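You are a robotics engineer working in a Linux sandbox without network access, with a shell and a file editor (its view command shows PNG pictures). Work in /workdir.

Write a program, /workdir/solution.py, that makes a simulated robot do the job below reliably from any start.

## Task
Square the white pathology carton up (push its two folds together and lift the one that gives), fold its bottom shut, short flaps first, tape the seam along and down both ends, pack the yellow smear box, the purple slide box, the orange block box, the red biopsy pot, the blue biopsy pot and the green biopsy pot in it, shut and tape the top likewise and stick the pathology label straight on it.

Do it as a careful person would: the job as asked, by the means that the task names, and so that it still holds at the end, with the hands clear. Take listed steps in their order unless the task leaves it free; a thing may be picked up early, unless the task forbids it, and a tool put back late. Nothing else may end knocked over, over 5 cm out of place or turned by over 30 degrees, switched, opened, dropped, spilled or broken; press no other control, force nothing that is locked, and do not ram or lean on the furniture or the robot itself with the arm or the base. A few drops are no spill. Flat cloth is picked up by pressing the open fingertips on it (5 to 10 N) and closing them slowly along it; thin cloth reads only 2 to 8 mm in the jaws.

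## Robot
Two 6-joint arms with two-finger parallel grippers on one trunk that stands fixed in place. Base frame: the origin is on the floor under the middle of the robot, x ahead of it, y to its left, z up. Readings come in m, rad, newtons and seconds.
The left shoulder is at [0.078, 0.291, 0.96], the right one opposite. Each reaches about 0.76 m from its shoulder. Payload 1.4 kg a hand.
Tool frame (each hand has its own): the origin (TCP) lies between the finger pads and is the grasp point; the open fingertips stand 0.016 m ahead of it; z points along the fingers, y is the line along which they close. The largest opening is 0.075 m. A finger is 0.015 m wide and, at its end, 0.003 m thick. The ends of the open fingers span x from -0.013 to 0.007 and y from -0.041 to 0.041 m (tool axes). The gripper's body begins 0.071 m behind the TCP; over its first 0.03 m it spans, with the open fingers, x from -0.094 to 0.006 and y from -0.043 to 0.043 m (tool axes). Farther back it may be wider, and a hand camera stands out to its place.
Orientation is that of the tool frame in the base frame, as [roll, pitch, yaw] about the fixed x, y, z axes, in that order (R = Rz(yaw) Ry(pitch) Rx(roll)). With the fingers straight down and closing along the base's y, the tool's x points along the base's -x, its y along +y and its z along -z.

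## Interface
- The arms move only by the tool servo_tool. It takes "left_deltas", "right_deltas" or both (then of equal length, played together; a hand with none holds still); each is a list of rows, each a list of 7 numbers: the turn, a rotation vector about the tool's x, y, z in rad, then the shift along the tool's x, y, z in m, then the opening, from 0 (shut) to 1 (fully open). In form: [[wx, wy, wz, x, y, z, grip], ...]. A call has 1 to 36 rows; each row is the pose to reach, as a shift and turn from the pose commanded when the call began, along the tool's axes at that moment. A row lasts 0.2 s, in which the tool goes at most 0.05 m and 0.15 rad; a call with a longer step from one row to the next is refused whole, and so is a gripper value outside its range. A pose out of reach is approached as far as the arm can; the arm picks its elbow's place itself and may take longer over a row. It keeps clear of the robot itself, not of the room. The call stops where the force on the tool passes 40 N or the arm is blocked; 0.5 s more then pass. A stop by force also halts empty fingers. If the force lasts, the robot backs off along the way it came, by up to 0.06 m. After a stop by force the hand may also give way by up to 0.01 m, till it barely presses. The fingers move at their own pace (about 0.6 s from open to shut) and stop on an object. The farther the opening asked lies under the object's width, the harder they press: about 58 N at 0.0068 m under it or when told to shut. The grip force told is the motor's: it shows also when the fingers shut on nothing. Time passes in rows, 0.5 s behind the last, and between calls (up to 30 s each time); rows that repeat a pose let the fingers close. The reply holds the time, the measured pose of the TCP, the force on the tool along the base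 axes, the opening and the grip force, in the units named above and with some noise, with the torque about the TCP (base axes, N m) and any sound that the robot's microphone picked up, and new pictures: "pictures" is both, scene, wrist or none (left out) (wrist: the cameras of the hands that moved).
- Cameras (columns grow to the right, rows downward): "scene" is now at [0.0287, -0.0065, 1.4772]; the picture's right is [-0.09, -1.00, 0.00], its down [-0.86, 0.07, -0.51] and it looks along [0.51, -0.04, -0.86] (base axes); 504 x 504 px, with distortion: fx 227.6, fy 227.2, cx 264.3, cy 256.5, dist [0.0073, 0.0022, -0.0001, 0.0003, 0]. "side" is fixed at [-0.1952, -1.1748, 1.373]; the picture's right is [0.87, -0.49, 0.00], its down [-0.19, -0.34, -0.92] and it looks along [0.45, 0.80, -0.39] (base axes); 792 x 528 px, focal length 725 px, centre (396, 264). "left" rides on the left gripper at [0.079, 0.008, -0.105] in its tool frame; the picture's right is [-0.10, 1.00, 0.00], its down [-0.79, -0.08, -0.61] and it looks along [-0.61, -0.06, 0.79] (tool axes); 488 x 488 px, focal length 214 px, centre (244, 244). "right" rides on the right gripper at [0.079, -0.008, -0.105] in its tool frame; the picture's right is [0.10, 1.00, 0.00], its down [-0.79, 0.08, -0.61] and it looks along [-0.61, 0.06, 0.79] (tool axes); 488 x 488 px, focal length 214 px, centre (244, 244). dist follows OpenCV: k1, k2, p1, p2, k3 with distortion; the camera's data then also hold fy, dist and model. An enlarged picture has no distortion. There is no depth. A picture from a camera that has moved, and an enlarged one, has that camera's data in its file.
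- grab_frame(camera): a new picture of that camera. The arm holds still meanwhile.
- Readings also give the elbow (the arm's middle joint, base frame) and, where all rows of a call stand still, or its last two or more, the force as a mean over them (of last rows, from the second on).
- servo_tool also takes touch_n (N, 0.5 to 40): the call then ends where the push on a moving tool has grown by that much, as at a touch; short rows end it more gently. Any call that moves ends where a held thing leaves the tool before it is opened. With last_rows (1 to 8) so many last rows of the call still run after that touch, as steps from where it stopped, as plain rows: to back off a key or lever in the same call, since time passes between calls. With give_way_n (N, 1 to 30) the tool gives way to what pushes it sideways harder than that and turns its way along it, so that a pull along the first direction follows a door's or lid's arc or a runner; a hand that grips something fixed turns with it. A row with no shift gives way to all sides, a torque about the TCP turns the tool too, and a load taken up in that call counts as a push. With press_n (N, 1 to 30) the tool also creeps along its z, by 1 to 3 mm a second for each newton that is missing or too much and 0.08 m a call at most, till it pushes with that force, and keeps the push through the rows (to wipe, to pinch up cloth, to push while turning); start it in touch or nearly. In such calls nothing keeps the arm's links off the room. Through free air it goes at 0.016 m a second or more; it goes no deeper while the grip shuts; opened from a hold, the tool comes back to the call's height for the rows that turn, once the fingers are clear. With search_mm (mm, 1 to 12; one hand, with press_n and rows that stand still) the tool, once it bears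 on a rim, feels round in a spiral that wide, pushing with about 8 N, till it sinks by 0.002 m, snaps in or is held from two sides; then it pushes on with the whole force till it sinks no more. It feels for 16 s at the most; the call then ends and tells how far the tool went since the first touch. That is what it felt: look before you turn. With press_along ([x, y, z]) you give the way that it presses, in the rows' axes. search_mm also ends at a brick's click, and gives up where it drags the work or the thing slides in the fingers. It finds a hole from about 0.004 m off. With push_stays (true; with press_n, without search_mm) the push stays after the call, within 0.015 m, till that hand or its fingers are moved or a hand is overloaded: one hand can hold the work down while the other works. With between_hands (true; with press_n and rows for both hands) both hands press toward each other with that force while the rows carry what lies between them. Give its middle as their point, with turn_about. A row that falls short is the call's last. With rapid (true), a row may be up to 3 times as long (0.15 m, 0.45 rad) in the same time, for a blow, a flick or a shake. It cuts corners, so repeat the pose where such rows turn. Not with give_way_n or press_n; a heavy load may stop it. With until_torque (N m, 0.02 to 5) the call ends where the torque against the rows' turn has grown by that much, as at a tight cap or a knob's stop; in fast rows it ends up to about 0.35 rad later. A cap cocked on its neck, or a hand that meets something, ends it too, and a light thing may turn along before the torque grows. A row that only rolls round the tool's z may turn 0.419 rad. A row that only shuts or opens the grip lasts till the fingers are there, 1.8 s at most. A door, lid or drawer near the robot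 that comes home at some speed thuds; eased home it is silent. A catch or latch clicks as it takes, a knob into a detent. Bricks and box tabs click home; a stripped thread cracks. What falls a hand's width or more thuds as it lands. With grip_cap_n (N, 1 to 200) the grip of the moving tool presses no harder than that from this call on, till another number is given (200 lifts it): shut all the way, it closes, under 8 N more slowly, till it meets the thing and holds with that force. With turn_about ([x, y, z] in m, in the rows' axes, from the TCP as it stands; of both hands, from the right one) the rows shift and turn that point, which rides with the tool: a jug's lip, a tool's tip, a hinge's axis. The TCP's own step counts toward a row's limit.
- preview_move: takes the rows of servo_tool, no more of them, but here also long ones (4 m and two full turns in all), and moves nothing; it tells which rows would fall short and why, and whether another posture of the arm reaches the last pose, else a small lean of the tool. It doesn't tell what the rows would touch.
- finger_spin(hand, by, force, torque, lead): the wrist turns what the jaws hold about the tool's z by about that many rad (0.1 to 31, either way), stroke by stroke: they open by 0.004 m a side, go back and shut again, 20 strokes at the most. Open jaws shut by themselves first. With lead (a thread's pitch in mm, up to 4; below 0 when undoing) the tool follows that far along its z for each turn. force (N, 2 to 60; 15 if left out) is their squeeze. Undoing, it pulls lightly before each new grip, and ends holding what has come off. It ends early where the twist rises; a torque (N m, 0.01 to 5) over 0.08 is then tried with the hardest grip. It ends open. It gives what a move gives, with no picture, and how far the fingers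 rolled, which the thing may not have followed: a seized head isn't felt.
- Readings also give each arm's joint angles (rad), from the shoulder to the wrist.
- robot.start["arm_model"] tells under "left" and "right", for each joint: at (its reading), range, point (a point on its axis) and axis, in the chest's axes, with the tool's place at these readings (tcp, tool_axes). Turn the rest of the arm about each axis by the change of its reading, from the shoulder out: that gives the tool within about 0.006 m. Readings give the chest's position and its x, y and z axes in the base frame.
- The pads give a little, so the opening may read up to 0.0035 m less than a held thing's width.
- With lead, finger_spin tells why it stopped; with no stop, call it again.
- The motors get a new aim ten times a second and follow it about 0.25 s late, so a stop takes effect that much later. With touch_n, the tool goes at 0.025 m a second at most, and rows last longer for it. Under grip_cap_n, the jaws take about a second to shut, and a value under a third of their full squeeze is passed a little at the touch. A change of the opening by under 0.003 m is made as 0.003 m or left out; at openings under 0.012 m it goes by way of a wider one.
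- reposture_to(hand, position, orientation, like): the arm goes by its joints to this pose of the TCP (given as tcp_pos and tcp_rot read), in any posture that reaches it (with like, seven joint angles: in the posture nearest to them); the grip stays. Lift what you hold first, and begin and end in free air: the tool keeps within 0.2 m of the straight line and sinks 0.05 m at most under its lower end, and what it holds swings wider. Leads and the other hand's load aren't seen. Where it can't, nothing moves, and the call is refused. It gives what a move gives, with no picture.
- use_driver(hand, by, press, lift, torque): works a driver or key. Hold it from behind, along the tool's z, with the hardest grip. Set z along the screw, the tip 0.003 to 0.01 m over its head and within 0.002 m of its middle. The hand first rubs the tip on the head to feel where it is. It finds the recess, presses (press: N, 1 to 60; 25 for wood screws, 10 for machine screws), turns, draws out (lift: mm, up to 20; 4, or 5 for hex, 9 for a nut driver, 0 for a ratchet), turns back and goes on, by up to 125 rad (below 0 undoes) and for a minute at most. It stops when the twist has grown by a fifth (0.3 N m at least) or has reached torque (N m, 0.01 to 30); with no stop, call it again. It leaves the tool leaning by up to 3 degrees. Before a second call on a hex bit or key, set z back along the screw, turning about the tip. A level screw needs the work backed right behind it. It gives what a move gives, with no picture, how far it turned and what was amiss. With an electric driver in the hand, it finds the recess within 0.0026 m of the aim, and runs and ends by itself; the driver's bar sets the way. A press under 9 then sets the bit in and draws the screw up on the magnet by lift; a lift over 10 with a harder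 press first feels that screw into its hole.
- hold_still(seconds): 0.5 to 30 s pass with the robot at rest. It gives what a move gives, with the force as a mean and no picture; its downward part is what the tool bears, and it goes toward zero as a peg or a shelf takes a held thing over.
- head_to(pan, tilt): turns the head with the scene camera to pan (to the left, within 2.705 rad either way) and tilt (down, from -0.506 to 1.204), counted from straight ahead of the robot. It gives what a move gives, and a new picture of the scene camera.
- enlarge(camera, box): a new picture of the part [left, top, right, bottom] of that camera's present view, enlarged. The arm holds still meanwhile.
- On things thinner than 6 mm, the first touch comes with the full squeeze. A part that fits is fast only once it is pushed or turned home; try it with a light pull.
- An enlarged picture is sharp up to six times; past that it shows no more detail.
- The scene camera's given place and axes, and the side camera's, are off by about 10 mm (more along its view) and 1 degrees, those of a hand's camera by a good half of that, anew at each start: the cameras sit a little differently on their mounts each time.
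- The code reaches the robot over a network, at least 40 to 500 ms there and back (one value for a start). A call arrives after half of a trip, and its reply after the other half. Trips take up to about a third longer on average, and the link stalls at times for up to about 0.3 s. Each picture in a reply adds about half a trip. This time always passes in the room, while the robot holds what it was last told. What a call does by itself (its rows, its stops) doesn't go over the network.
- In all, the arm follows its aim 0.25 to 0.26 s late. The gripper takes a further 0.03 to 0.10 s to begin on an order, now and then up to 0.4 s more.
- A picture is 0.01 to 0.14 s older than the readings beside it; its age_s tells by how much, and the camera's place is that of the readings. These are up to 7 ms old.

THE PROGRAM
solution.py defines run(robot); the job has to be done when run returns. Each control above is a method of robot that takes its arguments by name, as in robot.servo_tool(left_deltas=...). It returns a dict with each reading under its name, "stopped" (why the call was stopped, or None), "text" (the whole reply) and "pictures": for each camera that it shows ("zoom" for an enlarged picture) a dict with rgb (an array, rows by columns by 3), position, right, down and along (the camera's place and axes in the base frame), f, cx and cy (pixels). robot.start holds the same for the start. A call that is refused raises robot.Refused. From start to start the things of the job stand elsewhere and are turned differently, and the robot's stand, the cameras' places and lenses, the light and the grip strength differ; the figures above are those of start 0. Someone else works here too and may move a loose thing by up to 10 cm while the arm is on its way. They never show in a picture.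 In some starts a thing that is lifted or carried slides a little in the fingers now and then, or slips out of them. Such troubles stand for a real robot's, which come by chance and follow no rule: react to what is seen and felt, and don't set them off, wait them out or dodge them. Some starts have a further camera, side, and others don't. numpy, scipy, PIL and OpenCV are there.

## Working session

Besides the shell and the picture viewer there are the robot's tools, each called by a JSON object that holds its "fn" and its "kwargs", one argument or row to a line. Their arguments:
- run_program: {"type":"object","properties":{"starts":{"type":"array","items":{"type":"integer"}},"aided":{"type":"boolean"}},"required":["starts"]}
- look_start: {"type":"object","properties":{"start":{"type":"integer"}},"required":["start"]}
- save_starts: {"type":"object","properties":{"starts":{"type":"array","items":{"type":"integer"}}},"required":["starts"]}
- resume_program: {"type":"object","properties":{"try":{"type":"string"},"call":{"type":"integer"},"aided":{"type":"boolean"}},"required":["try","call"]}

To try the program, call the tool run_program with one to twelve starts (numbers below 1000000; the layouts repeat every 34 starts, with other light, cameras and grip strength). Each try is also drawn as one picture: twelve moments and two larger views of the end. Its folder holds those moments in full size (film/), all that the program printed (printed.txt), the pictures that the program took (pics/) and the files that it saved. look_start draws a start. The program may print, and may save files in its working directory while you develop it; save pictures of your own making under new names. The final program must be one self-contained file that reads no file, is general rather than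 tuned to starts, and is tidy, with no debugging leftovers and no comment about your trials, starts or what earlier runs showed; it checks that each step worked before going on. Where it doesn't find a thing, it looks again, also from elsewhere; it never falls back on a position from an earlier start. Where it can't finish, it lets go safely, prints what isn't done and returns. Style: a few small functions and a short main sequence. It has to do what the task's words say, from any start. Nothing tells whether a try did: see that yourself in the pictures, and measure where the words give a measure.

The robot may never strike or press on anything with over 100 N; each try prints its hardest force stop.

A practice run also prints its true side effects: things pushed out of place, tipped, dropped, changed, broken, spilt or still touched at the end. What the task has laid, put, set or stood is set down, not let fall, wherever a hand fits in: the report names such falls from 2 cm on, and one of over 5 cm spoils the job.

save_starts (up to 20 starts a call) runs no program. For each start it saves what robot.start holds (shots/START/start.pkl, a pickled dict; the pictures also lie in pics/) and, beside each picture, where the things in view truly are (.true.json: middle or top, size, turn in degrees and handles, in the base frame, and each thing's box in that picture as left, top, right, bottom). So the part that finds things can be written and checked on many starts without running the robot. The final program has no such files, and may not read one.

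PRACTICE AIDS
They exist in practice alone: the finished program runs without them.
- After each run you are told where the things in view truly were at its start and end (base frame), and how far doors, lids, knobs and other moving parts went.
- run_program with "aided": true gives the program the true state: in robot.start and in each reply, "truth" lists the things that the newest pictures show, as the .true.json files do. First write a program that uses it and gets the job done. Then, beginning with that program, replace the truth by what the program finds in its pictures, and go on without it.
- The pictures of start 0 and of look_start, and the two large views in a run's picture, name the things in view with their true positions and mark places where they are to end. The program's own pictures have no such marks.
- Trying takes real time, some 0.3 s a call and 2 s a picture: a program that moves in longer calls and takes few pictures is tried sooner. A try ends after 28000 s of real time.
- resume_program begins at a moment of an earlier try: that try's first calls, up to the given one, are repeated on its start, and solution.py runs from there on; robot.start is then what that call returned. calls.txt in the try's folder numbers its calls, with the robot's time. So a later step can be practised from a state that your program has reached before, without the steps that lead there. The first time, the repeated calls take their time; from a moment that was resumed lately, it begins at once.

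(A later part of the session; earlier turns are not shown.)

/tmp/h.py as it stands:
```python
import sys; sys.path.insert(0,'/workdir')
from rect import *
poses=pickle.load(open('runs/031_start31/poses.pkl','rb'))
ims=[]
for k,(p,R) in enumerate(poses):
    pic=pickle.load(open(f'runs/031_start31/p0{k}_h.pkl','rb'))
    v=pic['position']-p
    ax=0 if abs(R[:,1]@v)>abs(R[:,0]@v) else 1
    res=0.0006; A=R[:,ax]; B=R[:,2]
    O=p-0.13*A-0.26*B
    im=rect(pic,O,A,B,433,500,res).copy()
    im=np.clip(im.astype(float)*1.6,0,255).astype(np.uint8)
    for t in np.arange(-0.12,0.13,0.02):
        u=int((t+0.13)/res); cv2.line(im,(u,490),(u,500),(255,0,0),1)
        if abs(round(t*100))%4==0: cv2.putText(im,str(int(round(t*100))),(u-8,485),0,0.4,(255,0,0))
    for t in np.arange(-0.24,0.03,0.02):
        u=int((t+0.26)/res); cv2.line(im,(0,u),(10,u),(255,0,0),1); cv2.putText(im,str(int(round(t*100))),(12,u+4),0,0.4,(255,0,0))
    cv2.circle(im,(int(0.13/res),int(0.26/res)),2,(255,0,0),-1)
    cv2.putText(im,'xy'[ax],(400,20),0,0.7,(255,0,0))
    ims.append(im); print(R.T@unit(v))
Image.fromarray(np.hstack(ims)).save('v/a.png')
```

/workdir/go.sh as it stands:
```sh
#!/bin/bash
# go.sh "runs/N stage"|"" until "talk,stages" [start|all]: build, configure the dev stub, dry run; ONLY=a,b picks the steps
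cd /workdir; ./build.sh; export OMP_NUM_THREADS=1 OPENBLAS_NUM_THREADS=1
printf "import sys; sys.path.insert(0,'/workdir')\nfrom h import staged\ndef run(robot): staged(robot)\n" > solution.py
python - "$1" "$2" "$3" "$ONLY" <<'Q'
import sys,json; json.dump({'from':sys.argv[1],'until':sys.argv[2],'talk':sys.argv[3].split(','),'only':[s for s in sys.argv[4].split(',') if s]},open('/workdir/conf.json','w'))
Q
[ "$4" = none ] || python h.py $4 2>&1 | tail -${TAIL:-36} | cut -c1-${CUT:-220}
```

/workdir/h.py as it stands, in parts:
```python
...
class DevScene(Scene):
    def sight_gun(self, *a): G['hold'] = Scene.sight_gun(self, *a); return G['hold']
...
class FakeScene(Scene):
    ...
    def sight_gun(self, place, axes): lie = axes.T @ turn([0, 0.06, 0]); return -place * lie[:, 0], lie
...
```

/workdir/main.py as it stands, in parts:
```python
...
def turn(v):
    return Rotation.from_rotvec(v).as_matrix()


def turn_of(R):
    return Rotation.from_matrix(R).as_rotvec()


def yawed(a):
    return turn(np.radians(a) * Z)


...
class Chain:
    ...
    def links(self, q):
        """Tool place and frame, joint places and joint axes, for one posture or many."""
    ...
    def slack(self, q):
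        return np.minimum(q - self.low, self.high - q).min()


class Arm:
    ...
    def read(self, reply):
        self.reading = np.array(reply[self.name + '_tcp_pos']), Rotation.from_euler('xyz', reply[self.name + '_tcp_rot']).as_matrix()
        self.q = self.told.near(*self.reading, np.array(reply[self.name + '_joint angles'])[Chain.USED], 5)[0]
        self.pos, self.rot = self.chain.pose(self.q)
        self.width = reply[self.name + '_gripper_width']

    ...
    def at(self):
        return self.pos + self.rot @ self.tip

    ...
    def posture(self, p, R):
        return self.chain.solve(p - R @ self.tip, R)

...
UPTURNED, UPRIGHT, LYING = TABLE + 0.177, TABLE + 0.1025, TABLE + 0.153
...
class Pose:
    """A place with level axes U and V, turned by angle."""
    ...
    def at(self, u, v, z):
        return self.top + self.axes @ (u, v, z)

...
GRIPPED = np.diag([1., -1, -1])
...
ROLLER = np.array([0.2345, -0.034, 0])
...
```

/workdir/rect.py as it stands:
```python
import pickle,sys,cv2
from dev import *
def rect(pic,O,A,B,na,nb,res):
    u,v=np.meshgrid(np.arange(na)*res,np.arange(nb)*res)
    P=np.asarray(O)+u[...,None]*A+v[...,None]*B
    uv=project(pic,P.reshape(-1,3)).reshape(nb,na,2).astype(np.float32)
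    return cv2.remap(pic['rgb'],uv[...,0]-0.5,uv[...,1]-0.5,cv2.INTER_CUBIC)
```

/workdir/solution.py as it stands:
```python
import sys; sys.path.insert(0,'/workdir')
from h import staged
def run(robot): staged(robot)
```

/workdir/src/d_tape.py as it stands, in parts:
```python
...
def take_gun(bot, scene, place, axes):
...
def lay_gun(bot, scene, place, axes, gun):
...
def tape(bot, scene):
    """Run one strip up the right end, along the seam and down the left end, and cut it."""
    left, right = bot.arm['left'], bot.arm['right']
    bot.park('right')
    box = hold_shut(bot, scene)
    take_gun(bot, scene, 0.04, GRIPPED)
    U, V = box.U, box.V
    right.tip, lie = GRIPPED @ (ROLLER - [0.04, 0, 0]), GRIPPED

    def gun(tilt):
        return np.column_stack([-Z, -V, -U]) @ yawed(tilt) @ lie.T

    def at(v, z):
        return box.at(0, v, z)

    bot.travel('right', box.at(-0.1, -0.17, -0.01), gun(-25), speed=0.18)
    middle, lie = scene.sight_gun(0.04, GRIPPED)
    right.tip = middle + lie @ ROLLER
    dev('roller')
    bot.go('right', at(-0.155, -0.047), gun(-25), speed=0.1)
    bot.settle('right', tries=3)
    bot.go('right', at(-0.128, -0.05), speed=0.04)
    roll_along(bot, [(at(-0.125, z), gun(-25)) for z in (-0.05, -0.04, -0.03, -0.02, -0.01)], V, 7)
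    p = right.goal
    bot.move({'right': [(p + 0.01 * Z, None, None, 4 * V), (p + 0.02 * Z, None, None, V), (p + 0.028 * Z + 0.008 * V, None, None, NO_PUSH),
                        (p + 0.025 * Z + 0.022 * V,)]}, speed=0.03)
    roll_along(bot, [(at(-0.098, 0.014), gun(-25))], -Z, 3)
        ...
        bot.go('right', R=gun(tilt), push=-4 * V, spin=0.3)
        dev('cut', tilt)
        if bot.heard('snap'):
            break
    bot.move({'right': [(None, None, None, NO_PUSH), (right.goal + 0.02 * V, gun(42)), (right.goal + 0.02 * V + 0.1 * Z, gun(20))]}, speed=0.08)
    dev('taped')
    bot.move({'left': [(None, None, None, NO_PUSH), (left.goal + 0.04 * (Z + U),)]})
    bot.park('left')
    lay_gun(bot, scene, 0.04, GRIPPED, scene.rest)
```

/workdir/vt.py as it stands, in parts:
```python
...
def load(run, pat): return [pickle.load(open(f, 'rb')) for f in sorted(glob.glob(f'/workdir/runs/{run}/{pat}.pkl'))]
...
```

```bash
cd /workdir && cat src/b_scene.py
```

```text
# ---------------------------------------------------------------- the things

NO_PANELS = np.zeros((0, 4, 3))
FAR, LEFT, NEAR, RIGHT = range(4)
UPTURNED, UPRIGHT, LYING = TABLE + 0.177, TABLE + 0.1025, TABLE + 0.153
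ITEMS = {'yellow smear box': (50, (0.08, 0.04, 0.022)), 'purple slide box': (270, (0.082, 0.034, 0.03)),
         'orange block box': (23, (0.062, 0.046, 0.034)), 'red biopsy pot': (0, (0.042, 0.042, 0.042)),
         'blue biopsy pot': (218, (0.042, 0.042, 0.042)), 'green biopsy pot': (138, (0.042, 0.042, 0.042))}


class Pose:
    """A place with level axes U and V, turned by angle."""

    def __init__(self, centre, angle, height):
        self.top, self.angle = np.r_[centre[:2], height], angle
        self.axes = yawed(angle)
        self.U, self.V, _ = self.axes.T

    @property
    def values(self):
        return np.r_[self.top[:2], self.angle]

    def at(self, u, v, z):
        return self.top + self.axes @ (u, v, z)

    def moved(self, u, v, z=0, angle=0):
        return Pose(self.at(u, v, 0), self.angle + angle, self.top[2] + z)

    def raised(self, height):
        return Pose(self.top, self.angle, height)

    def off(self, other):
        return np.linalg.norm(self.top - other.top) + 0.002 * abs(wrap(self.angle - other.angle))

    def block(self, u, v, low, high):
        return self.at(0, 0, (low + high) / 2), self.axes, np.array([u, v, (high - low) / 2])

    def spread(self, points):
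        return self.top + np.asarray(points) @ self.axes.T


def grid(*lines):
    return np.stack(np.meshgrid(*lines), -1).reshape(-1, len(lines))


def patch(u, v, z=0):
    return grid(np.linspace(-u, u, 9), np.linspace(-v, v, 9), [z])


def poses_spread(places, points):
    """The points as they lie for each of many places (x, y, angle)."""
    return places[:, None] * [1, 1, 0] + points @ turn(np.radians(-places[:, 2:]) * Z)


def placed(values, height, segments, panels=NO_PANELS):
    pose = Pose(values, values[2], height)
    return pose.spread(segments), pose.spread(panels)


def flat_wire(values):
    """The upper flaps of the flat carton: U runs from its bottom flaps to its top flaps, V along its walls."""
    flaps = [[(0.054 * s, v, 0.0125), (0.1265 * s, v, 0.0125), (0.1265 * s, w, z), (0.054 * s, w, z)]
             for s in (-1, 1) for v, w, z in ((0.038, 0.183, 0.0075), (0.032, -0.183, 0.0125))]
    return placed(values, TABLE, np.vstack([outline(flap)[:3] for flap in flaps]))


def finger_wire():
    """The open fingers' outline as their own camera sees it, in the tool's axes."""
    inner = [(-0.04, 0.0388, -0.0245), (-0.0108, 0.0388, 0.016), (0.005, 0.0388, 0.016)]
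    outer = [(0.005, 0.0409, 0.016), (0.006, 0.045, -0.0115), (0.006, 0.0525, -0.03)]
    finger = np.vstack([outline(inner)[:2], outline(outer)[:2]])
    return np.vstack([finger, finger * [1, -1, 1]]), NO_PANELS


def carton_wire(values, height):
    """The squared carton, from its rim's middle (its upper wall's when it lies, open end to the robot), skew and four flap angles."""
    skew, flaps = values[3], values[4:]
    rim = rectangle((0, 0, 0), 0.0765 * np.array([cosd(skew), sind(skew), 0]), (0, 0.1115, 0))[[1, 2, 3, 0]]
    drop = (0.177 if height == LYING else height - TABLE) * Z
    panels = []
    for a, b, angle in zip(rim, np.roll(rim, -1, 0), flaps):
        run = unit(b - a)
        out = 0.076 * (cosd(angle) * Z + sind(angle) * np.cross(Z, run))
        panels += [[a + 0.003 * run, a + 0.003 * run + out, b - 0.003 * run + out, b - 0.003 * run], [a, a - drop, b - drop, b]]
    panels = np.array(panels)
    if height == LYING:
        panels = (panels - rim[:2].mean(0) + 0.0505 * Z) @ turn([0, np.pi / 2, 0]) + 0.0765 * (cosd(skew) - 1) * Z
    return placed(values, height, outline(*panels), panels)


def item_wire(values, size):
    top = rectangle((0, 0, 0), (size[0] / 2, 0, 0), (0, size[1] / 2, 0))
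    if size[0] == size[1]:
        return placed(values, TABLE + 0.004 + size[2], outline(*(circle(-z * Z, size[0] / 2, count=16) for z in (0, 0.011))), [top])
    panels = np.array([top] + [[a, b, b - size[2] * Z, a - size[2] * Z] for a, b in outline(top)])
    return placed(values, TABLE + 0.004 + size[2], outline(*panels), panels)


def gun_wire(values):
    """The tape gun, from the middle of its handle: U points to the roller, and the roll is on the side of V."""
    rings = [circle(np.array([0.128, 0.026, 0.028]), r) for r in (0.054, 0.037)] + [circle(np.array([0.235, -0.034, 0.028]), 0.012, count=8)]
    return placed(values, TABLE + 0.029, outline(rectangle((0.007, 0, 0.013), (0.0645, 0, 0), (0, 0.0105, 0)), *rings))


def held_gun_wire():
    """The tape gun from any side, in its own axes: the roll, its hub, the handle and the tape that runs to the roller."""
    roll, handle = circle(np.array([0.128, 0.026, 0]), 0.055, count=20), rectangle((0.007, 0, 0), (0.0645, 0, 0), (0, 0.0105, 0))
    sides = np.array([[a - z * Z, b - z * Z, b + z * Z, a + z * Z] for ring, z in ((roll, 0.024), (handle, 0.014)) for a, b in outline(ring)])
    tape = rectangle((0.18, -0.037, 0), (0.05, -0.009, 0), 0.024 * Z)
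    hub = circle(np.array([0.128, 0.026, 0.025]), 0.037)
    return np.vstack([outline(roll - 0.024 * Z, roll + 0.024 * Z, hub, *sides[-4:]), outline(tape)[::2]]), sides


def label_wire(values):
    """The label, whose free end points against U, and the top of its feeder."""
    label = rectangle((0, 0, 0), (0.057, 0, 0), (0, 0.038, 0))
    return placed(values, TABLE + 0.075, np.vstack([outline(label), outline(rectangle((0.029, 0, 0), (0.055, 0, 0), (0, 0.059, 0)))[:3]]))


def hued(rgb, hue, within=14, least=0.42):
    h, s, v = np.moveaxis(cv2.cvtColor(rgb.reshape(1, -1, 3) / 255, cv2.COLOR_RGB2HSV).reshape(rgb.shape), -1, 0)
    return (np.abs(wrap(h - hue)) < within) & (s > least) & (v > 0.18)


def pale(rgb):
    """Pixels of the carton's colour."""
    return (rgb.min(-1) > 0.84 * rgb.max(-1)) & (rgb[..., 0] > 0.94 * rgb[..., 1]) & (rgb.max(-1) > 95)


class Scene:
    """What the head camera shows, and where the things were last seen."""
    CELL = 0.004
    GRID = np.stack(np.meshgrid(np.arange(0.1, 1.0, CELL), np.arange(-0.85, 0.85, CELL), [0], indexing='ij'), -1)[:, :, 0]

    def __init__(self, bot):
        self.bot = bot
        self.mounts, self.gains = ({camera: np.full(size, value) for camera in ('scene', *HANDS)} for size, value in ((6, 0.0), (3, 1.0)))
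        self.box = self.gun = self.label = None
        self.items = {}

    def view(self, picture, camera='scene', carrier=BASE):
        blind = np.vstack([np.column_stack(arm.body(arm.q)) + [0, 0, 0, 0.004 if h == camera else 0.01] for h, arm in self.bot.arm.items()])
        return View(dict(picture, rgb=picture['rgb'] * self.gains[camera]), self.mounts[camera], blind, carrier)

    def hand_view(self, h):
        arm = self.bot.arm[h]
        view = self.view(self.bot.call('grab_frame', camera=h)['pictures'][h], h, arm.reading)
        view.place(self.mounts[h], (arm.pos, arm.rot))
        return view

    def look(self, point, size, pan=None):
        """An enlarged picture of so many metres round a point."""
        way = np.asarray(point) - [0, 0, 1.48]
        tilt = min(1.2, np.arctan2(-way[2], np.hypot(*way[:2]) - 0.03))
        whole = self.view(self.bot.call('head_to', pan=float(np.radians(bearing(way)) if pan is None else pan), tilt=float(tilt))['pictures']['scene'])
        half = min(size / 2 / whole.pixel_size(point), len(whole.rgb) / 2 - 1)
        middle = np.clip(whole.project(np.array(point)), half, len(whole.rgb) - half)
        box = np.r_[middle - half, middle + half].astype(int).tolist()
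        return self.view(self.bot.call('enlarge', camera='scene', box=box)['pictures']['zoom'])

    def plan(self, view, z):
        """The picture as seen from above, for things of this height."""
        return view.sample(view.rgb, view.project(self.GRID + z * Z), cv2.BORDER_CONSTANT)

    def cells(self, points):
        return np.round((points[..., :2] - self.GRID[0, 0, :2]) / self.CELL).astype(np.int32)

    def depth(self, mask):
        """How deep each cell lies in the mask."""
        inner, outer = (cv2.distanceTransform(m.astype(np.uint8), cv2.DIST_L2, 5) for m in (mask > 0, mask == 0))
        return self.CELL * (inner - outer)

    def room(self, points, firm, avoid):
        """How far the points keep from what stands on the table and from the blocks to avoid; the firm ones also from its edge."""
        i, j = np.moveaxis(np.clip(self.cells(points), 0, np.array(self.free.shape) - 1), -1, 0)
        gaps = [self.free[i, j], self.inside[i, j] + np.where(firm, 0.04, 1), *(distance(points, block) for block in avoid)]
        return np.min(gaps, axis=(0, -1))

    def lack(self, places, u, v):
        """For places (x, y, angle) of a rectangle on the table, how much room is wanting."""
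        points = poses_spread(places, patch(u, v, TABLE + 0.025))
        gun = [self.bot.things[name] for name in ('gun', 'handle') if name in self.bot.things]
        return (0.04 - self.room(points, True, gun)).clip(0)

    def spot(self, wanted, u, v, swing=0):
        """The pose next to the wanted one that has room for a rectangle."""
        line = np.arange(-0.15, 0.151, 0.01)
        offsets = grid(line, line, np.arange(-swing, swing + 1, 5))
        cost = np.linalg.norm(offsets * [1, 1, 0.002], axis=1) + 8 * self.lack(wanted.values + offsets, u, v)
        values = wanted.values + offsets[cost.argmin()]
        return Pose(values, values[2], wanted.top[2])

    def calibrate(self):
        """Find how the head camera sits on its mount from the outline of the robot's own platform, and its colour cast."""
        views = [self.look([0.1, y, 0.85], 0.9, pan) for y, pan in ((0.25, 1.3), (-0.25, -1.3), (0, 0))]

        def platform(mount):
            for view in views:
                view.place(mount)
            return outline(rectangle((0.0426, 0, 0.854), (0.1216, 0, 0), (0, 0.4354, 0))), NO_PANELS

        self.mounts['scene'], seen, found = fit(platform, np.zeros(6), [0.02] * 3 + [0.03] * 3, views, (24, 16, 10, 6, 3, 3))
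        if found.sum() < 0.5 * seen.sum():
            raise Trouble('the head camera cannot be calibrated')
        middle = self.plan(views[-1], TABLE)[70:150, 100:320]
        self.gains['scene'] = np.array([137, 168, 157]) / np.median(middle[hued(middle, 145, 45, 0.09)], 0)

    def lookouts(self, h, flat):
        """Tool poses of all kinds from which a hand's camera sees the flat carton."""
        arm, chance, postures = self.bot.arm[h], np.random.default_rng(0), []
        for yaw, pitch, tilt, far in chance.uniform((-100, -5, -35, 0.24), (100, 55, 35, 0.34), (300, 4)):
            R = lean(*yawed(yaw).T[:2], pitch, tilt)
            q = arm.chain.solve(flat.top - R @ (far * np.array([-0.4, 0, 0.92]) + [0.079, 0, -0.105]), R)
            if q is not None and arm.chain.slack(q) > 0.1 and self.bot.clearance(h, q, 1) > 0.04:
                postures.append(q)
        chosen = postures[:1]
        while len(chosen) < 8:
            chosen.append(max(postures, key=lambda q: np.linalg.norm(chosen - q, axis=1).min()))
        return [arm.chain.pose(q) for q in sorted(chosen, key=lambda q: q[5])]

    def calibrate_hand(self, h):
        """Find the offsets of an arm's joints from its camera's pictures of the flat carton and of its own fingers."""
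        arm = self.bot.arm[h]
        for _ in range(3):
            flat, shots = self.box, []
            for p, R in self.lookouts(h, flat):
                self.bot.travel(h, p, R, 1)
                shots.append((self.hand_view(h), arm.q))
            self.bot.park()
            bare, values = copy.copy(shots[0][0]), np.zeros(9)
            bare.blind = beads()

            def fingers(shift):
                bare.place(np.r_[shift, values[6:]])
                return finger_wire()

            def carton(values):
                for view, q in shots:
                    view.place(np.r_[shift, values[6:]], arm.told.pose(q + values[:6]))
                return flat_wire(flat.values)

            for _ in range(2):
                shift = fit(fingers, np.zeros(3), [0.005] * 3, [bare], (16, 10, 6, 4, 3))[0]
                values, seen, found = fit(carton, np.zeros(9), [0.03] * 6 + [0.008] * 3, [view for view, _ in shots], (24, 16, 10, 6, 4, 3))
            dev('hand', h, shots, shift, values, found.sum() / seen.sum())
            if self.find_flat().off(flat) < 0.006 and found.sum() > 0.55 * seen.sum():
                arm.correct(values[:6])
                self.mounts[h] = np.r_[shift, values[6:]]
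                white = np.median(bare.rgb[bare.rgb.sum(-1) > np.percentile(bare.rgb.sum(-1), 97)], 0)
                self.gains[h] = white.mean() / white
                return
        raise Trouble(f'the {h} arm cannot be calibrated')

    def patches(self, mask, size):
        """The middles of the patches on the table that fill a square of this size best."""
        fill = cv2.blur((mask & self.table).astype(np.float32), (round(size / self.CELL) | 1,) * 2)
        fill = cv2.GaussianBlur(fill, (0, 0), 1.5)
        for _ in range(3):
            middle = self.GRID.reshape(-1, 3)[fill.argmax()]
            if fill.max() > 0.15:
                yield middle[:2]
            fill[np.linalg.norm(self.GRID - middle, axis=-1) < size + 0.03] = 0

    def locate(self, name, wire, size, last, hints, proves, spread=()):
        """Fit a wire model where the thing was last; else at the hints from a wide picture, then again with the hands aside."""
        def guesses():
            if last is not None:
                yield last
            for pan in (0, -0.5, 0.5):
                view = self.look([0.45, 0, TABLE], 1.6, pan)
                for hint in hints(view):
                    yield view.search(wire, *hint)
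                self.bot.park()

        for guess in guesses():
            view = self.look(wire(guess)[0].mean((0, 1)), size)
            values, seen, found = fit(wire, view.search(wire, guess, 0.028, 9), [0.01, 0.01, 4, *spread], [view], (7, 4, 3))
            dev("fit", name, view, wire, values, seen, found)
            values = proves(view, values, found.sum() / (seen.sum() + 4))
            if values is not None:
                return values
        raise Trouble(f'the {name} is not seen')

    def find_flat(self):
        def hints(view):
            plan = self.plan(view, TABLE)
            return [(np.r_[p, 0], 0.06, 90) for p in self.patches(pale(plan) & (plan.max(-1) > 140) & self.near, 0.25)]

        def proves(view, values, share):
            ways = [values, values + [0, 0, 180]]
            slots = [view.sample(view.tone, view.project(flat_wire(way)[0][::3].reshape(2, 4, 3).mean(1))).sum() for way in ways]
            return ways[np.argmin(slots)] if share > 0.65 else None

        values = self.locate('flat carton', flat_wire, 0.55, self.box and self.box.values, hints, proves)
        return self.expect_box(Pose(values, wrap(values[2]), TABLE))

    def find_box(self):
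        """The squared carton, with its skew and the angles of its flaps."""
        height = self.box.top[2]
        guess = np.r_[self.box.values, self.skew, self.flaps]

        def wire(values):
            return carton_wire(values, height)

        def proves(view, values, share):
            for k in range(3, 8):
                tried, part = (np.arange(-36, 37, 2), slice(None)) if k == 3 else (np.arange(-18, 110, 3), slice(8 * k - 32, 8 * k - 29))
                scores = [view.support(*wire(np.r_[values[:k], a, values[k + 1:]]), part) for a in tried]
                values[k] = tried[np.argmax((np.array(scores) + 3) * (1 + (k > 3) * np.exp(-((tried - guess[k]) / 12) ** 2)))]
            values, seen, found = fit(wire, values, [0.005, 0.005, 2, 3, 3, 3, 3, 3], [view], (4, 3))
            dev("fit", "carton2", view, wire, values, seen, found)
            return values if found.sum() > 0.6 * (seen.sum() + 10) else None

        values = self.locate('carton', wire, 0.46, guess, lambda view: [(guess, 0.13, 45)], proves, (4, 8, 8, 8, 8))
        return self.expect_box(Pose(values, values[2], height), values[3], values[4:])

    def expect_box(self, box, skew=0, flaps=(0, 0, 0, 0)):
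        self.box, self.skew, self.flaps = box, skew, np.array(flaps, float)
        standing = 0.08, 0.113, -0.18, 0.004 + 0.076 * cosd(min(flaps))
        self.bot.things['carton'] = box.block(*{TABLE: (0.127, 0.186, 0, 0.012), LYING: (0.127, 0.113, -0.16, 0.003)}.get(box.top[2], standing))
        return box

    def expect_flap(self, flap, angle):
        self.flaps[flap] = angle
        self.expect_box(self.box, self.skew, self.flaps)

    def find_gun(self):
        def hints(view):
            hubs = self.patches(hued(self.plan(view, TABLE + 0.057), 0), 0.06)
            return [(np.r_[hub - (yawed(a) @ [0.128, 0.026, 0])[:2], a], 0.05, 24) for hub in list(hubs)[:1]
                    for a in [max(range(-180, 180, 6), key=lambda a: self.coloured(view, Pose(hub, a, TABLE + 0.04).moved(-0.12, -0.026), 0.06, 0.008, 0))]]

        def proves(view, values, share):
            return values if share > 0.6 and self.coloured(view, Pose(values, values[2], TABLE + 0.042), 0.05, 0.006, 0) > 0.4 else None

        values = self.locate('tape gun', gun_wire, 0.42, self.gun and self.gun.values, hints, proves)
        return self.expect_gun(Pose(values, values[2], TABLE + 0.029))

    def sight_gun(self, place, axes):
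        """Where the middle of the held gun's handle is in the tool's axes, and how the gun's axes lie in them."""
        arm = self.bot.arm['right']

        def hold(values):
            lie = axes.T @ turn(values[3:])
            return axes.T @ values[:3] - place * lie[:, 0], lie

        def wire(values):
            middle, lie = hold(values)
            return [arm.pos + (middle + part @ lie.T) @ arm.rot.T for part in held_gun_wire()]

        view = self.look(wire(np.zeros(6))[0].mean((0, 1)), 0.4)
        fits = [fit(wire, (0, 0, 0, 0, droop, 0), [0.005, 0.002, 0.003, 0.015, 0.06, 0.02], [view], (14, 9, 6, 4, 3)) for droop in (0, 0.07, 0.14, 0.21)]
        values, seen, found = max(fits, key=lambda result: result[2].sum())
        dev('fit', 'held', view, wire, values, seen, found)
        if found.sum() < 0.5 * (seen.sum() + 4):
            raise Trouble('the tape gun is not in the hand')
        return hold(values)

    def expect_gun(self, gun):
        self.gun = gun
        self.bot.things['gun'] = gun.moved(0.16, 0.016).block(0.088, 0.063, -0.03, 0.03)
        self.bot.things['handle'] = gun.block(0.07, 0.011, -0.03, 0.015)
        return gun

    def find_label(self):
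        def hints(view):
            return [(np.r_[p, 0], 0.08, 180) for p in self.patches(self.plan(view, TABLE + 0.06).max(-1) < 80, 0.15)]

        values = self.locate('label', label_wire, 0.42, self.label and self.label.values, hints, lambda view, values, share: values if share > 0.65 else None)
        return self.expect_label(Pose(values, values[2], TABLE + 0.075))

    def expect_label(self, label):
        self.label, self.bot.things['feeder'] = label, label.moved(0.025, 0).block(0.06, 0.06, -0.075, 0)
        return label

    def find_item(self, name):
        hue, size = ITEMS[name]
        top, last = TABLE + 0.004 + size[2], self.items.get(name)

        def hints(view):
            mask = hued(self.plan(view, top), hue, 11 + hue / 20, 0.35 if hue in (0, 138) else 0.2) & self.near
            mask &= distance(self.GRID + top * Z, self.gun.moved(0.09, 0.016).block(0.155, 0.063, -1, 1)) > 0.02
            return [(np.r_[p, 0], 0.024, 90 * (size[0] > size[1])) for p in self.patches(mask, size[1] + 0.01)]

        def proves(view, values, share):
            return values if share > 0.52 and self.coloured(view, Pose(values, values[2], top), 0.45 * size[0], 0.45 * size[1], hue) > 0.25 else None

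        values = self.locate(name, lambda values: item_wire(values, size), 0.36, last and last.values, hints, proves)
        return self.expect_item(name, Pose(values, values[2], top))

    def expect_item(self, name, item):
        size = ITEMS[name][1]
        self.items[name], self.bot.things[name] = item, item.block(size[0] / 2, size[1] / 2, -size[2], 0)
        return item

    def coloured(self, view, pose, u, v, hue):
        """How much of what shows of a level rectangle has this hue."""
        points = pose.spread(patch(u, v))
        seen = view.shows(points)
        return hued(view.sample(view.rgb, view.project(points)), hue, 11 + hue / 20, 0.35 if hue in (0, 138) else 0.12)[seen].sum() / (seen.sum() + 4)

    def survey(self):
        """Find the table, the things of the job, and what else stands on it."""
        view = self.look([0.45, 0, TABLE], 1.8, 0)
        plan = self.plan(view, TABLE)
        green = cv2.morphologyEx((hued(plan, 155, 28, 0.1) & ~hued(plan, 155, 28, 0.4)).astype(np.uint8), cv2.MORPH_OPEN, np.ones((3, 3)))
        parts = cv2.connectedComponents(green)[1]
        green = (parts == 1 + np.bincount(parts.ravel())[1:].argmax()).astype(np.uint8)
        self.table = cv2.fillConvexPoly(np.zeros_like(green), cv2.convexHull(cv2.findNonZero(green)), 1) > 0
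        self.near = self.GRID[..., 0] < 0.72
        self.find_flat()
        self.home = self.find_gun()
        self.find_label()
        for name in ITEMS:
            self.find_item(name)
        for name in ('carton', 'gun', 'handle'):
            centre, axes, half = self.bot.things[name]
            corners = centre + (np.array(list(np.ndindex(2, 2, 2))) * 2 - 1) * (half + 0.012) @ axes.T
            cv2.fillConvexPoly(green, cv2.convexHull(self.cells(view.on_level(view.project(corners), TABLE))[:, ::-1].copy()), 1)
        self.free = self.depth(cv2.morphologyEx(green, cv2.MORPH_CLOSE, np.ones((3, 3))) | ~self.table)
        self.inside = self.depth(self.table)
```

```bash
cd /workdir; ls runs | tail -12; ls runs/088_start31 | head -50
```

```text
080_start31
081_start31
082_start31
083_start31
084_start12
084_start31
084_start5
085_start31
086_start31
087_start31
088_start31
089_start31
calls.txt
film
film.png
p000_fit_carton2.pkl
p000_fit_carton2.png
p001_fit_carton2.pkl
p001_fit_carton2.png
p002_held.pkl
p002_held.png
p003_fit_carton2.pkl
p003_fit_carton2.png
p004_fit_tape.pkl
p004_fit_tape.png
p005_fit_tape.pkl
p005_fit_tape.png
p006_fit_tape.pkl
p006_fit_tape.png
p007_fit_tape.pkl
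p007_fit_tape.png
p008_fit_held.pkl
p008_fit_held.png
p009_roller.pkl
p009_roller.png
p010_beside.pkl
p010_beside.png
p011_roller.pkl
p011_roller.png
pics
printed.txt
solution.py
```

```bash
cd /workdir && cat > s6.py <<'E'
import pickle, sys
from h import *
bot, scene = pickle.load(open('runs/087_start31/ck_longs.pkl','rb'))
arm = bot.arm['right']
def test(box, place, droop, comp, v, z, tilt):
    U, V = box.U, box.V
    lie = GRIPPED.T @ turn([0, droop, 0]); lie2 = GRIPPED.T @ turn([0, droop*comp, 0])
    arm.tip = -place*lie[:,0] + lie @ ROLLER
    R = np.column_stack([-Z,-V,-U]) @ yawed(tilt) @ lie2.T
    q = arm.posture(box.at(0,v,z), R)
    if q is None: return None
    p,R,pts,_ = arm.chain.links(q)
    return q
for c in [(0.510,-0.041),(0.508,-0.016),(0.49,-0.016),(0.47,-0.03)]:
    box = Pose(c, 55, UPTURNED)
    for droop in (0,0.1,0.2):
        out=[]
        for v,z,t in [(-0.155,-0.047,-25),(-0.145,-0.047,-25),(-0.125,-0.01,-25),(-0.11,0.02,-25),(0,0.014,-20),(0.098,0.014,38),(0.135,-0.02,50),(0.125,-0.06,50),(0.125,-0.06,18)]:
            q = test(box,0.04,droop,1,v,z,t)
            out.append('   --   ' if q is None else f'{arm.chain.slack(q):.2f}/j{np.minimum(q-arm.chain.low,arm.chain.high-q).argmin()} ')
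        print(c,droop,*out)
print(arm.chain.low, arm.chain.high)
print(test(Pose((0.508,-0.016),55,UPTURNED),0.04,0,1,-0.145,-0.047,-25))
E
python s6.py; cat s3.py | head -50
```

```text
(0.51, -0.041) 0 0.51/j2  0.56/j4  0.57/j4  0.59/j4  0.75/j4  0.83/j2  0.70/j3  0.50/j3  0.72/j2 
(0.51, -0.041) 0.1    --       --    0.42/j2  0.44/j2  0.72/j4  0.90/j2  0.77/j2  0.65/j3  0.80/j2 
(0.51, -0.041) 0.2    --       --       --       --    0.70/j4  0.99/j2  0.84/j2  0.75/j2  0.88/j2 
(0.508, -0.016) 0 0.58/j2  0.60/j4  0.62/j4  0.63/j4  0.80/j4  0.90/j2  0.71/j3  0.52/j3  0.78/j3 
(0.508, -0.016) 0.1    --    0.36/j2  0.50/j2  0.50/j2  0.77/j4  0.98/j2  0.85/j3  0.67/j3  0.86/j2 
(0.508, -0.016) 0.2    --       --       --       --    0.75/j4  1.07/j2  0.94/j2  0.82/j3  0.95/j2 
(0.49, -0.016) 0 0.59/j4  0.60/j4  0.62/j4  0.63/j4  0.81/j4  0.86/j2  0.70/j3  0.52/j3  0.74/j2 
(0.49, -0.016) 0.1 0.55/j4  0.56/j4  0.58/j4  0.60/j4  0.78/j4  0.94/j2  0.84/j2  0.67/j3  0.82/j2 
(0.49, -0.016) 0.2    --       --    0.32/j2  0.22/j2  0.76/j4  1.04/j2  0.92/j2  0.82/j3  0.91/j2 
(0.47, -0.03) 0 0.56/j4  0.57/j4  0.59/j4  0.61/j4  0.78/j4  0.79/j2  0.69/j3  0.50/j3  0.65/j2 
(0.47, -0.03) 0.1 0.53/j4  0.54/j4  0.56/j4  0.57/j4  0.75/j4  0.87/j2  0.77/j2  0.65/j3  0.73/j2 
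(0.47, -0.03) 0.2 0.51/j4  0.52/j4  0.54/j4  0.55/j4  0.74/j4  0.96/j2  0.85/j2  0.75/j2  0.82/j2 
[-2.583 -1.536  0.035 -1.536  0.035 -2.059] [3.019 2.059 3.054 1.536 3.107 2.059]
[ 0.004  1.093  0.75  -0.265  0.633  0.439]
from s2 import *
def ev(x,rim,W=18,show=False,T=50):
    cx,cy,th,u,v,yaw,pitch,tilt,gp=x; box=Pose((cx,cy),th,rim); U,V=box.U,box.V; A=turn([0,np.radians(gp),0])@GRIPPED
    Rr.take(4.1,np.array([0.077,0.01,0])@A,gun_shape(0.04,A)); Rr.tip=np.array([0.1945,-0.034,0.002])@A
    gun=lambda t: np.column_stack([-Z,-V,-U])@yawed(t)@A
    F=box.moved(0,0,0,yaw); ql=L.posture(box.at(u,v,0.003),lean(-F.V,F.U,pitch,tilt))
    if ql is None: return -1
    L.aim(ql,0,-W*Z+4*V); al=L.asked; out=[L.chain.slack(L.wanted)*0.3]; blk=box.block(.078,.113,-.18,0); q=None; ncam=2*len(L.FINGER)+len(L.PALM)
    for (vv,z,t,push,hold) in ((-0.15,-0.047,-25,NO_PUSH,0),(-0.125,-0.05,-25,7*V,0),(-0.135,0.02,-25,NO_PUSH,0),(0.098,0.014,38,-8*Z,1),(0.134,0.008,T-4,NO_PUSH,1),(0.125,-0.052,T,-6*V,1),(0.145,0.0,T-8,NO_PUSH,1)):
        q=Rr.posture(box.at(0,vv,z),gun(t))
        if q is None: return -0.5
        Rr.way*=0; Rr.aim(q,0.3,push); c,r=Rr.body(q)
        o=[min(Rr.chain.slack(q),Rr.chain.high[2]-q[2]-0.35)*0.25,min((distance(c,b)-r)[:-6].min() for k,b in bot.things.items() if k!='table')+0.035,(distance(c[:ncam],blk)-r[:ncam]).min()+0.04]
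        if hold: g=gaps(ql,q); o+=[g[0],g[1]+0.025,gaps(al,Rr.asked)[0]]
        out+=o
        if show: print('  ',np.round(o,3))
    return min(out)
if __name__=='__main__':
    rim=(UPTURNED,UPRIGHT)[int(sys.argv[1])]
    bounds=[(.47,.53),(-.06,0),(45,80),(.06,.064),(-.05,.05),(-40,30),(25,48),(-40,-10),(-20,22)]
    rng=np.random.default_rng(0); lo,hi=np.array(bounds).T; x=np.array([.497,-.035,54,.063,0,-10,42,-38,0]); f=ev(x,rim)
    for k in range(900):
        y=np.clip(x+rng.normal(0,1,9)*(hi-lo)*rng.choice([.03,.1,.2])*(rng.random(9)<.5),lo,hi); g=ev(y,rim)
        if g>f: x,f=y,g
    print(rim,round(f,3),x); ev(x,rim,18,True)
```

```bash
cd /workdir && python - <<'E'
import re
s=open('s6.py').read()
s=s[:s.index('for c in')]+'''
for c in [(0.510,-0.041),(0.50,-0.016)]:
  for rim in (UPTURNED, UPRIGHT):
    box = Pose(c, 55, rim)
    for place,droop,comp in ((0.04,0.1,0),(0.04,0.1,0.5),(0.05,0.1,0),(0.05,0.1,0.5),(0.05,0.1,1),(0.05,0.2,0),(0.05,0.2,0.5)):
        out=[]
        for v,z,t in [(-0.155,-0.047,-25),(-0.145,-0.047,-25),(-0.125,-0.01,-25),(-0.11,0.02,-25),(0.125,-0.06,50)]:
            q = test(box,place,droop,comp,v,z,t)
            out.append('   --   ' if q is None else f'{q[2]:.2f}    ')
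        print(c,round(rim,2),place,droop,comp,*out)
'''
open('s6.py','w').write(s)
E
python s6.py
```

```text
(0.51, -0.041) 0.92 0.04 0.1 0 0.73     0.85     0.93     0.95     2.51    
(0.51, -0.041) 0.92 0.04 0.1 0.5 0.47     0.66     0.75     0.77     2.45    
(0.51, -0.041) 0.92 0.05 0.1 0 0.80     0.91     0.99     1.01     2.52    
(0.51, -0.041) 0.92 0.05 0.1 0.5 0.60     0.75     0.83     0.85     2.46    
(0.51, -0.041) 0.92 0.05 0.1 1    --    0.48     0.61     0.63     2.39    
(0.51, -0.041) 0.92 0.05 0.2 0 0.93     1.02     1.09     1.11     2.60    
(0.51, -0.041) 0.92 0.05 0.2 0.5 0.51     0.68     0.77     0.78     2.47    
(0.51, -0.041) 0.84 0.04 0.1 0 0.88     0.98     1.10     1.16     2.57    
(0.51, -0.041) 0.84 0.04 0.1 0.5 0.73     0.85     0.98     1.04     2.51    
(0.51, -0.041) 0.84 0.05 0.1 0 0.92     1.01     1.14     1.20     2.57    
(0.51, -0.041) 0.84 0.05 0.1 0.5 0.79     0.90     1.03     1.09     2.52    
(0.51, -0.041) 0.84 0.05 0.1 1 0.61     0.75     0.90     0.96     2.46    
(0.51, -0.041) 0.84 0.05 0.2 0 1.03     1.11     1.23     1.29     2.65    
(0.51, -0.041) 0.84 0.05 0.2 0.5 0.77     0.88     1.00     1.06     2.54    
(0.5, -0.016) 0.92 0.04 0.1 0 0.89     0.98     1.04     1.05     2.43    
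(0.5, -0.016) 0.92 0.04 0.1 0.5 0.71     0.82     0.89     0.89     2.36    
(0.5, -0.016) 0.92 0.05 0.1 0 0.94     1.03     1.09     1.11     2.44    
(0.5, -0.016) 0.92 0.05 0.1 0.5 0.79     0.89     0.95     0.97     2.38    
(0.5, -0.016) 0.92 0.05 0.1 1 0.56     0.71     0.78     0.79     2.31    
(0.5, -0.016) 0.92 0.05 0.2 0 1.05     1.13     1.19     1.20     2.52    
(0.5, -0.016) 0.92 0.05 0.2 0.5 0.74     0.85     0.91     0.91     2.39    
(0.5, -0.016) 0.84 0.04 0.1 0 1.01     1.09     1.20     1.25     2.49    
(0.5, -0.016) 0.84 0.04 0.1 0.5 0.89     0.98     1.09     1.14     2.43    
(0.5, -0.016) 0.84 0.05 0.1 0 1.04     1.12     1.23     1.28     2.49    
(0.5, -0.016) 0.84 0.05 0.1 0.5 0.93     1.02     1.13     1.18     2.43    
(0.5, -0.016) 0.84 0.05 0.1 1 0.79     0.90     1.01     1.06     2.38    
(0.5, -0.016) 0.84 0.05 0.2 0 1.14     1.21     1.32     1.37     2.57    
(0.5, -0.016) 0.84 0.05 0.2 0.5 0.92     1.01     1.11     1.16     2.45    
```

```bash
cd /workdir && python - <<'E'
p='src/d_tape.py'; s=open(p).read()
s=s.replace("""    take_gun(bot, scene, 0.04, GRIPPED)
    U, V = box.U, box.V
    right.tip, lie = GRIPPED @ (ROLLER - [0.04, 0, 0]), GRIPPED
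""","""    take_gun(bot, scene, 0.05, GRIPPED)
    U, V = box.U, box.V
    right.tip, lie = GRIPPED @ (ROLLER - [0.05, 0, 0]), GRIPPED
""")
s=s.replace("""    middle, lie = scene.sight_gun(0.04, GRIPPED)
    right.tip = middle + lie @ ROLLER
""","""    middle, lie = scene.sight_gun(0.05, GRIPPED)
    right.tip, lie = middle + lie @ ROLLER, GRIPPED @ turn(turn_of(GRIPPED @ lie) / 2)
""")
s=s.replace("lay_gun(bot, scene, 0.04, GRIPPED, scene.rest)","lay_gun(bot, scene, 0.05, GRIPPED, scene.rest)")
open(p,'w').write(s)
E
GAPS=1 CUT=3000 ./go.sh "runs/087_start31 longs" tape "tape" 31
```

```text
hold_shu:1196 l 0.147 0.84 | hold_shu:1198 l 0.148 1.06 | take_gun:1263 r 0.059 0.22 | take_gun:1265 r 0.069 0.22 | take_gun:1268 r 0.073 0.22 | tape:1343 r 0.189 0.55 | tape:1345 r 0.164 0.58 | roll_alo:1317 r 0.164 0.58 | roll_alo:1317 r 0.161 0.58 | roll_alo:1317 r 0.158 0.58 | roll_alo:1317 r 0.156 0.58 | roll_alo:1317 r 0.154 0.58 | tape:1348 r 0.131 0.6 | roll_alo:1317 r 0.123 0.61 | roll_alo:1317 r 0.121 0.61 | roll_alo:1317 r 0.105 0.63 | roll_alo:1317 r 0.085 0.66 | roll_alo:1317 r 0.065 0.68 | roll_alo:1317 r 0.045 0.71 | tape:1353 l 0.058 0.59 | tape:1356 l 0.058 0.59 | roll_alo:1317 r 0.045 0.77 | roll_alo:1317 r 0.035 0.87 | roll_alo:1317 r 0.03 1.0 | roll_alo:1317 r 0.028 1.01 | roll_alo:1317 r 0.032 0.9 | roll_alo:1317 r 0.038 0.84 | tape:1360 r 0.032 0.8 | tape:1361 r 0.039 0.72 | tape:1365 l 0.039 0.59 | roll_alo:1317 r 0.039 0.72 | roll_alo:1317 r 0.039 0.72 | roll_alo:1317 r 0.043 0.68 | roll_alo:1317 r 0.046 0.63 | roll_alo:1317 r 0.048 0.58 | roll_alo:1317 r 0.048 0.53 | tape:1370 r 0.053 0.63 | tape:1370 r 0.055 0.68 | tape:1370 r 0.058 0.7 | tape:1370 r 0.051 0.73 | tape:1374 r 0.067 1.02 | tape:1376 l 0.099 0.55 | lay_gun:1277 r 0.07 0.22 | lay_gun:1279 r 0.087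 0.22 | == tape detour=1.2@lay_gun:1275 lgap=0.039@tape:1365 lslack=0.555@tape:1376 rgap=0.028@roll_alo:1317 rslack=0.22@lay_gun:1279 0.7s
```

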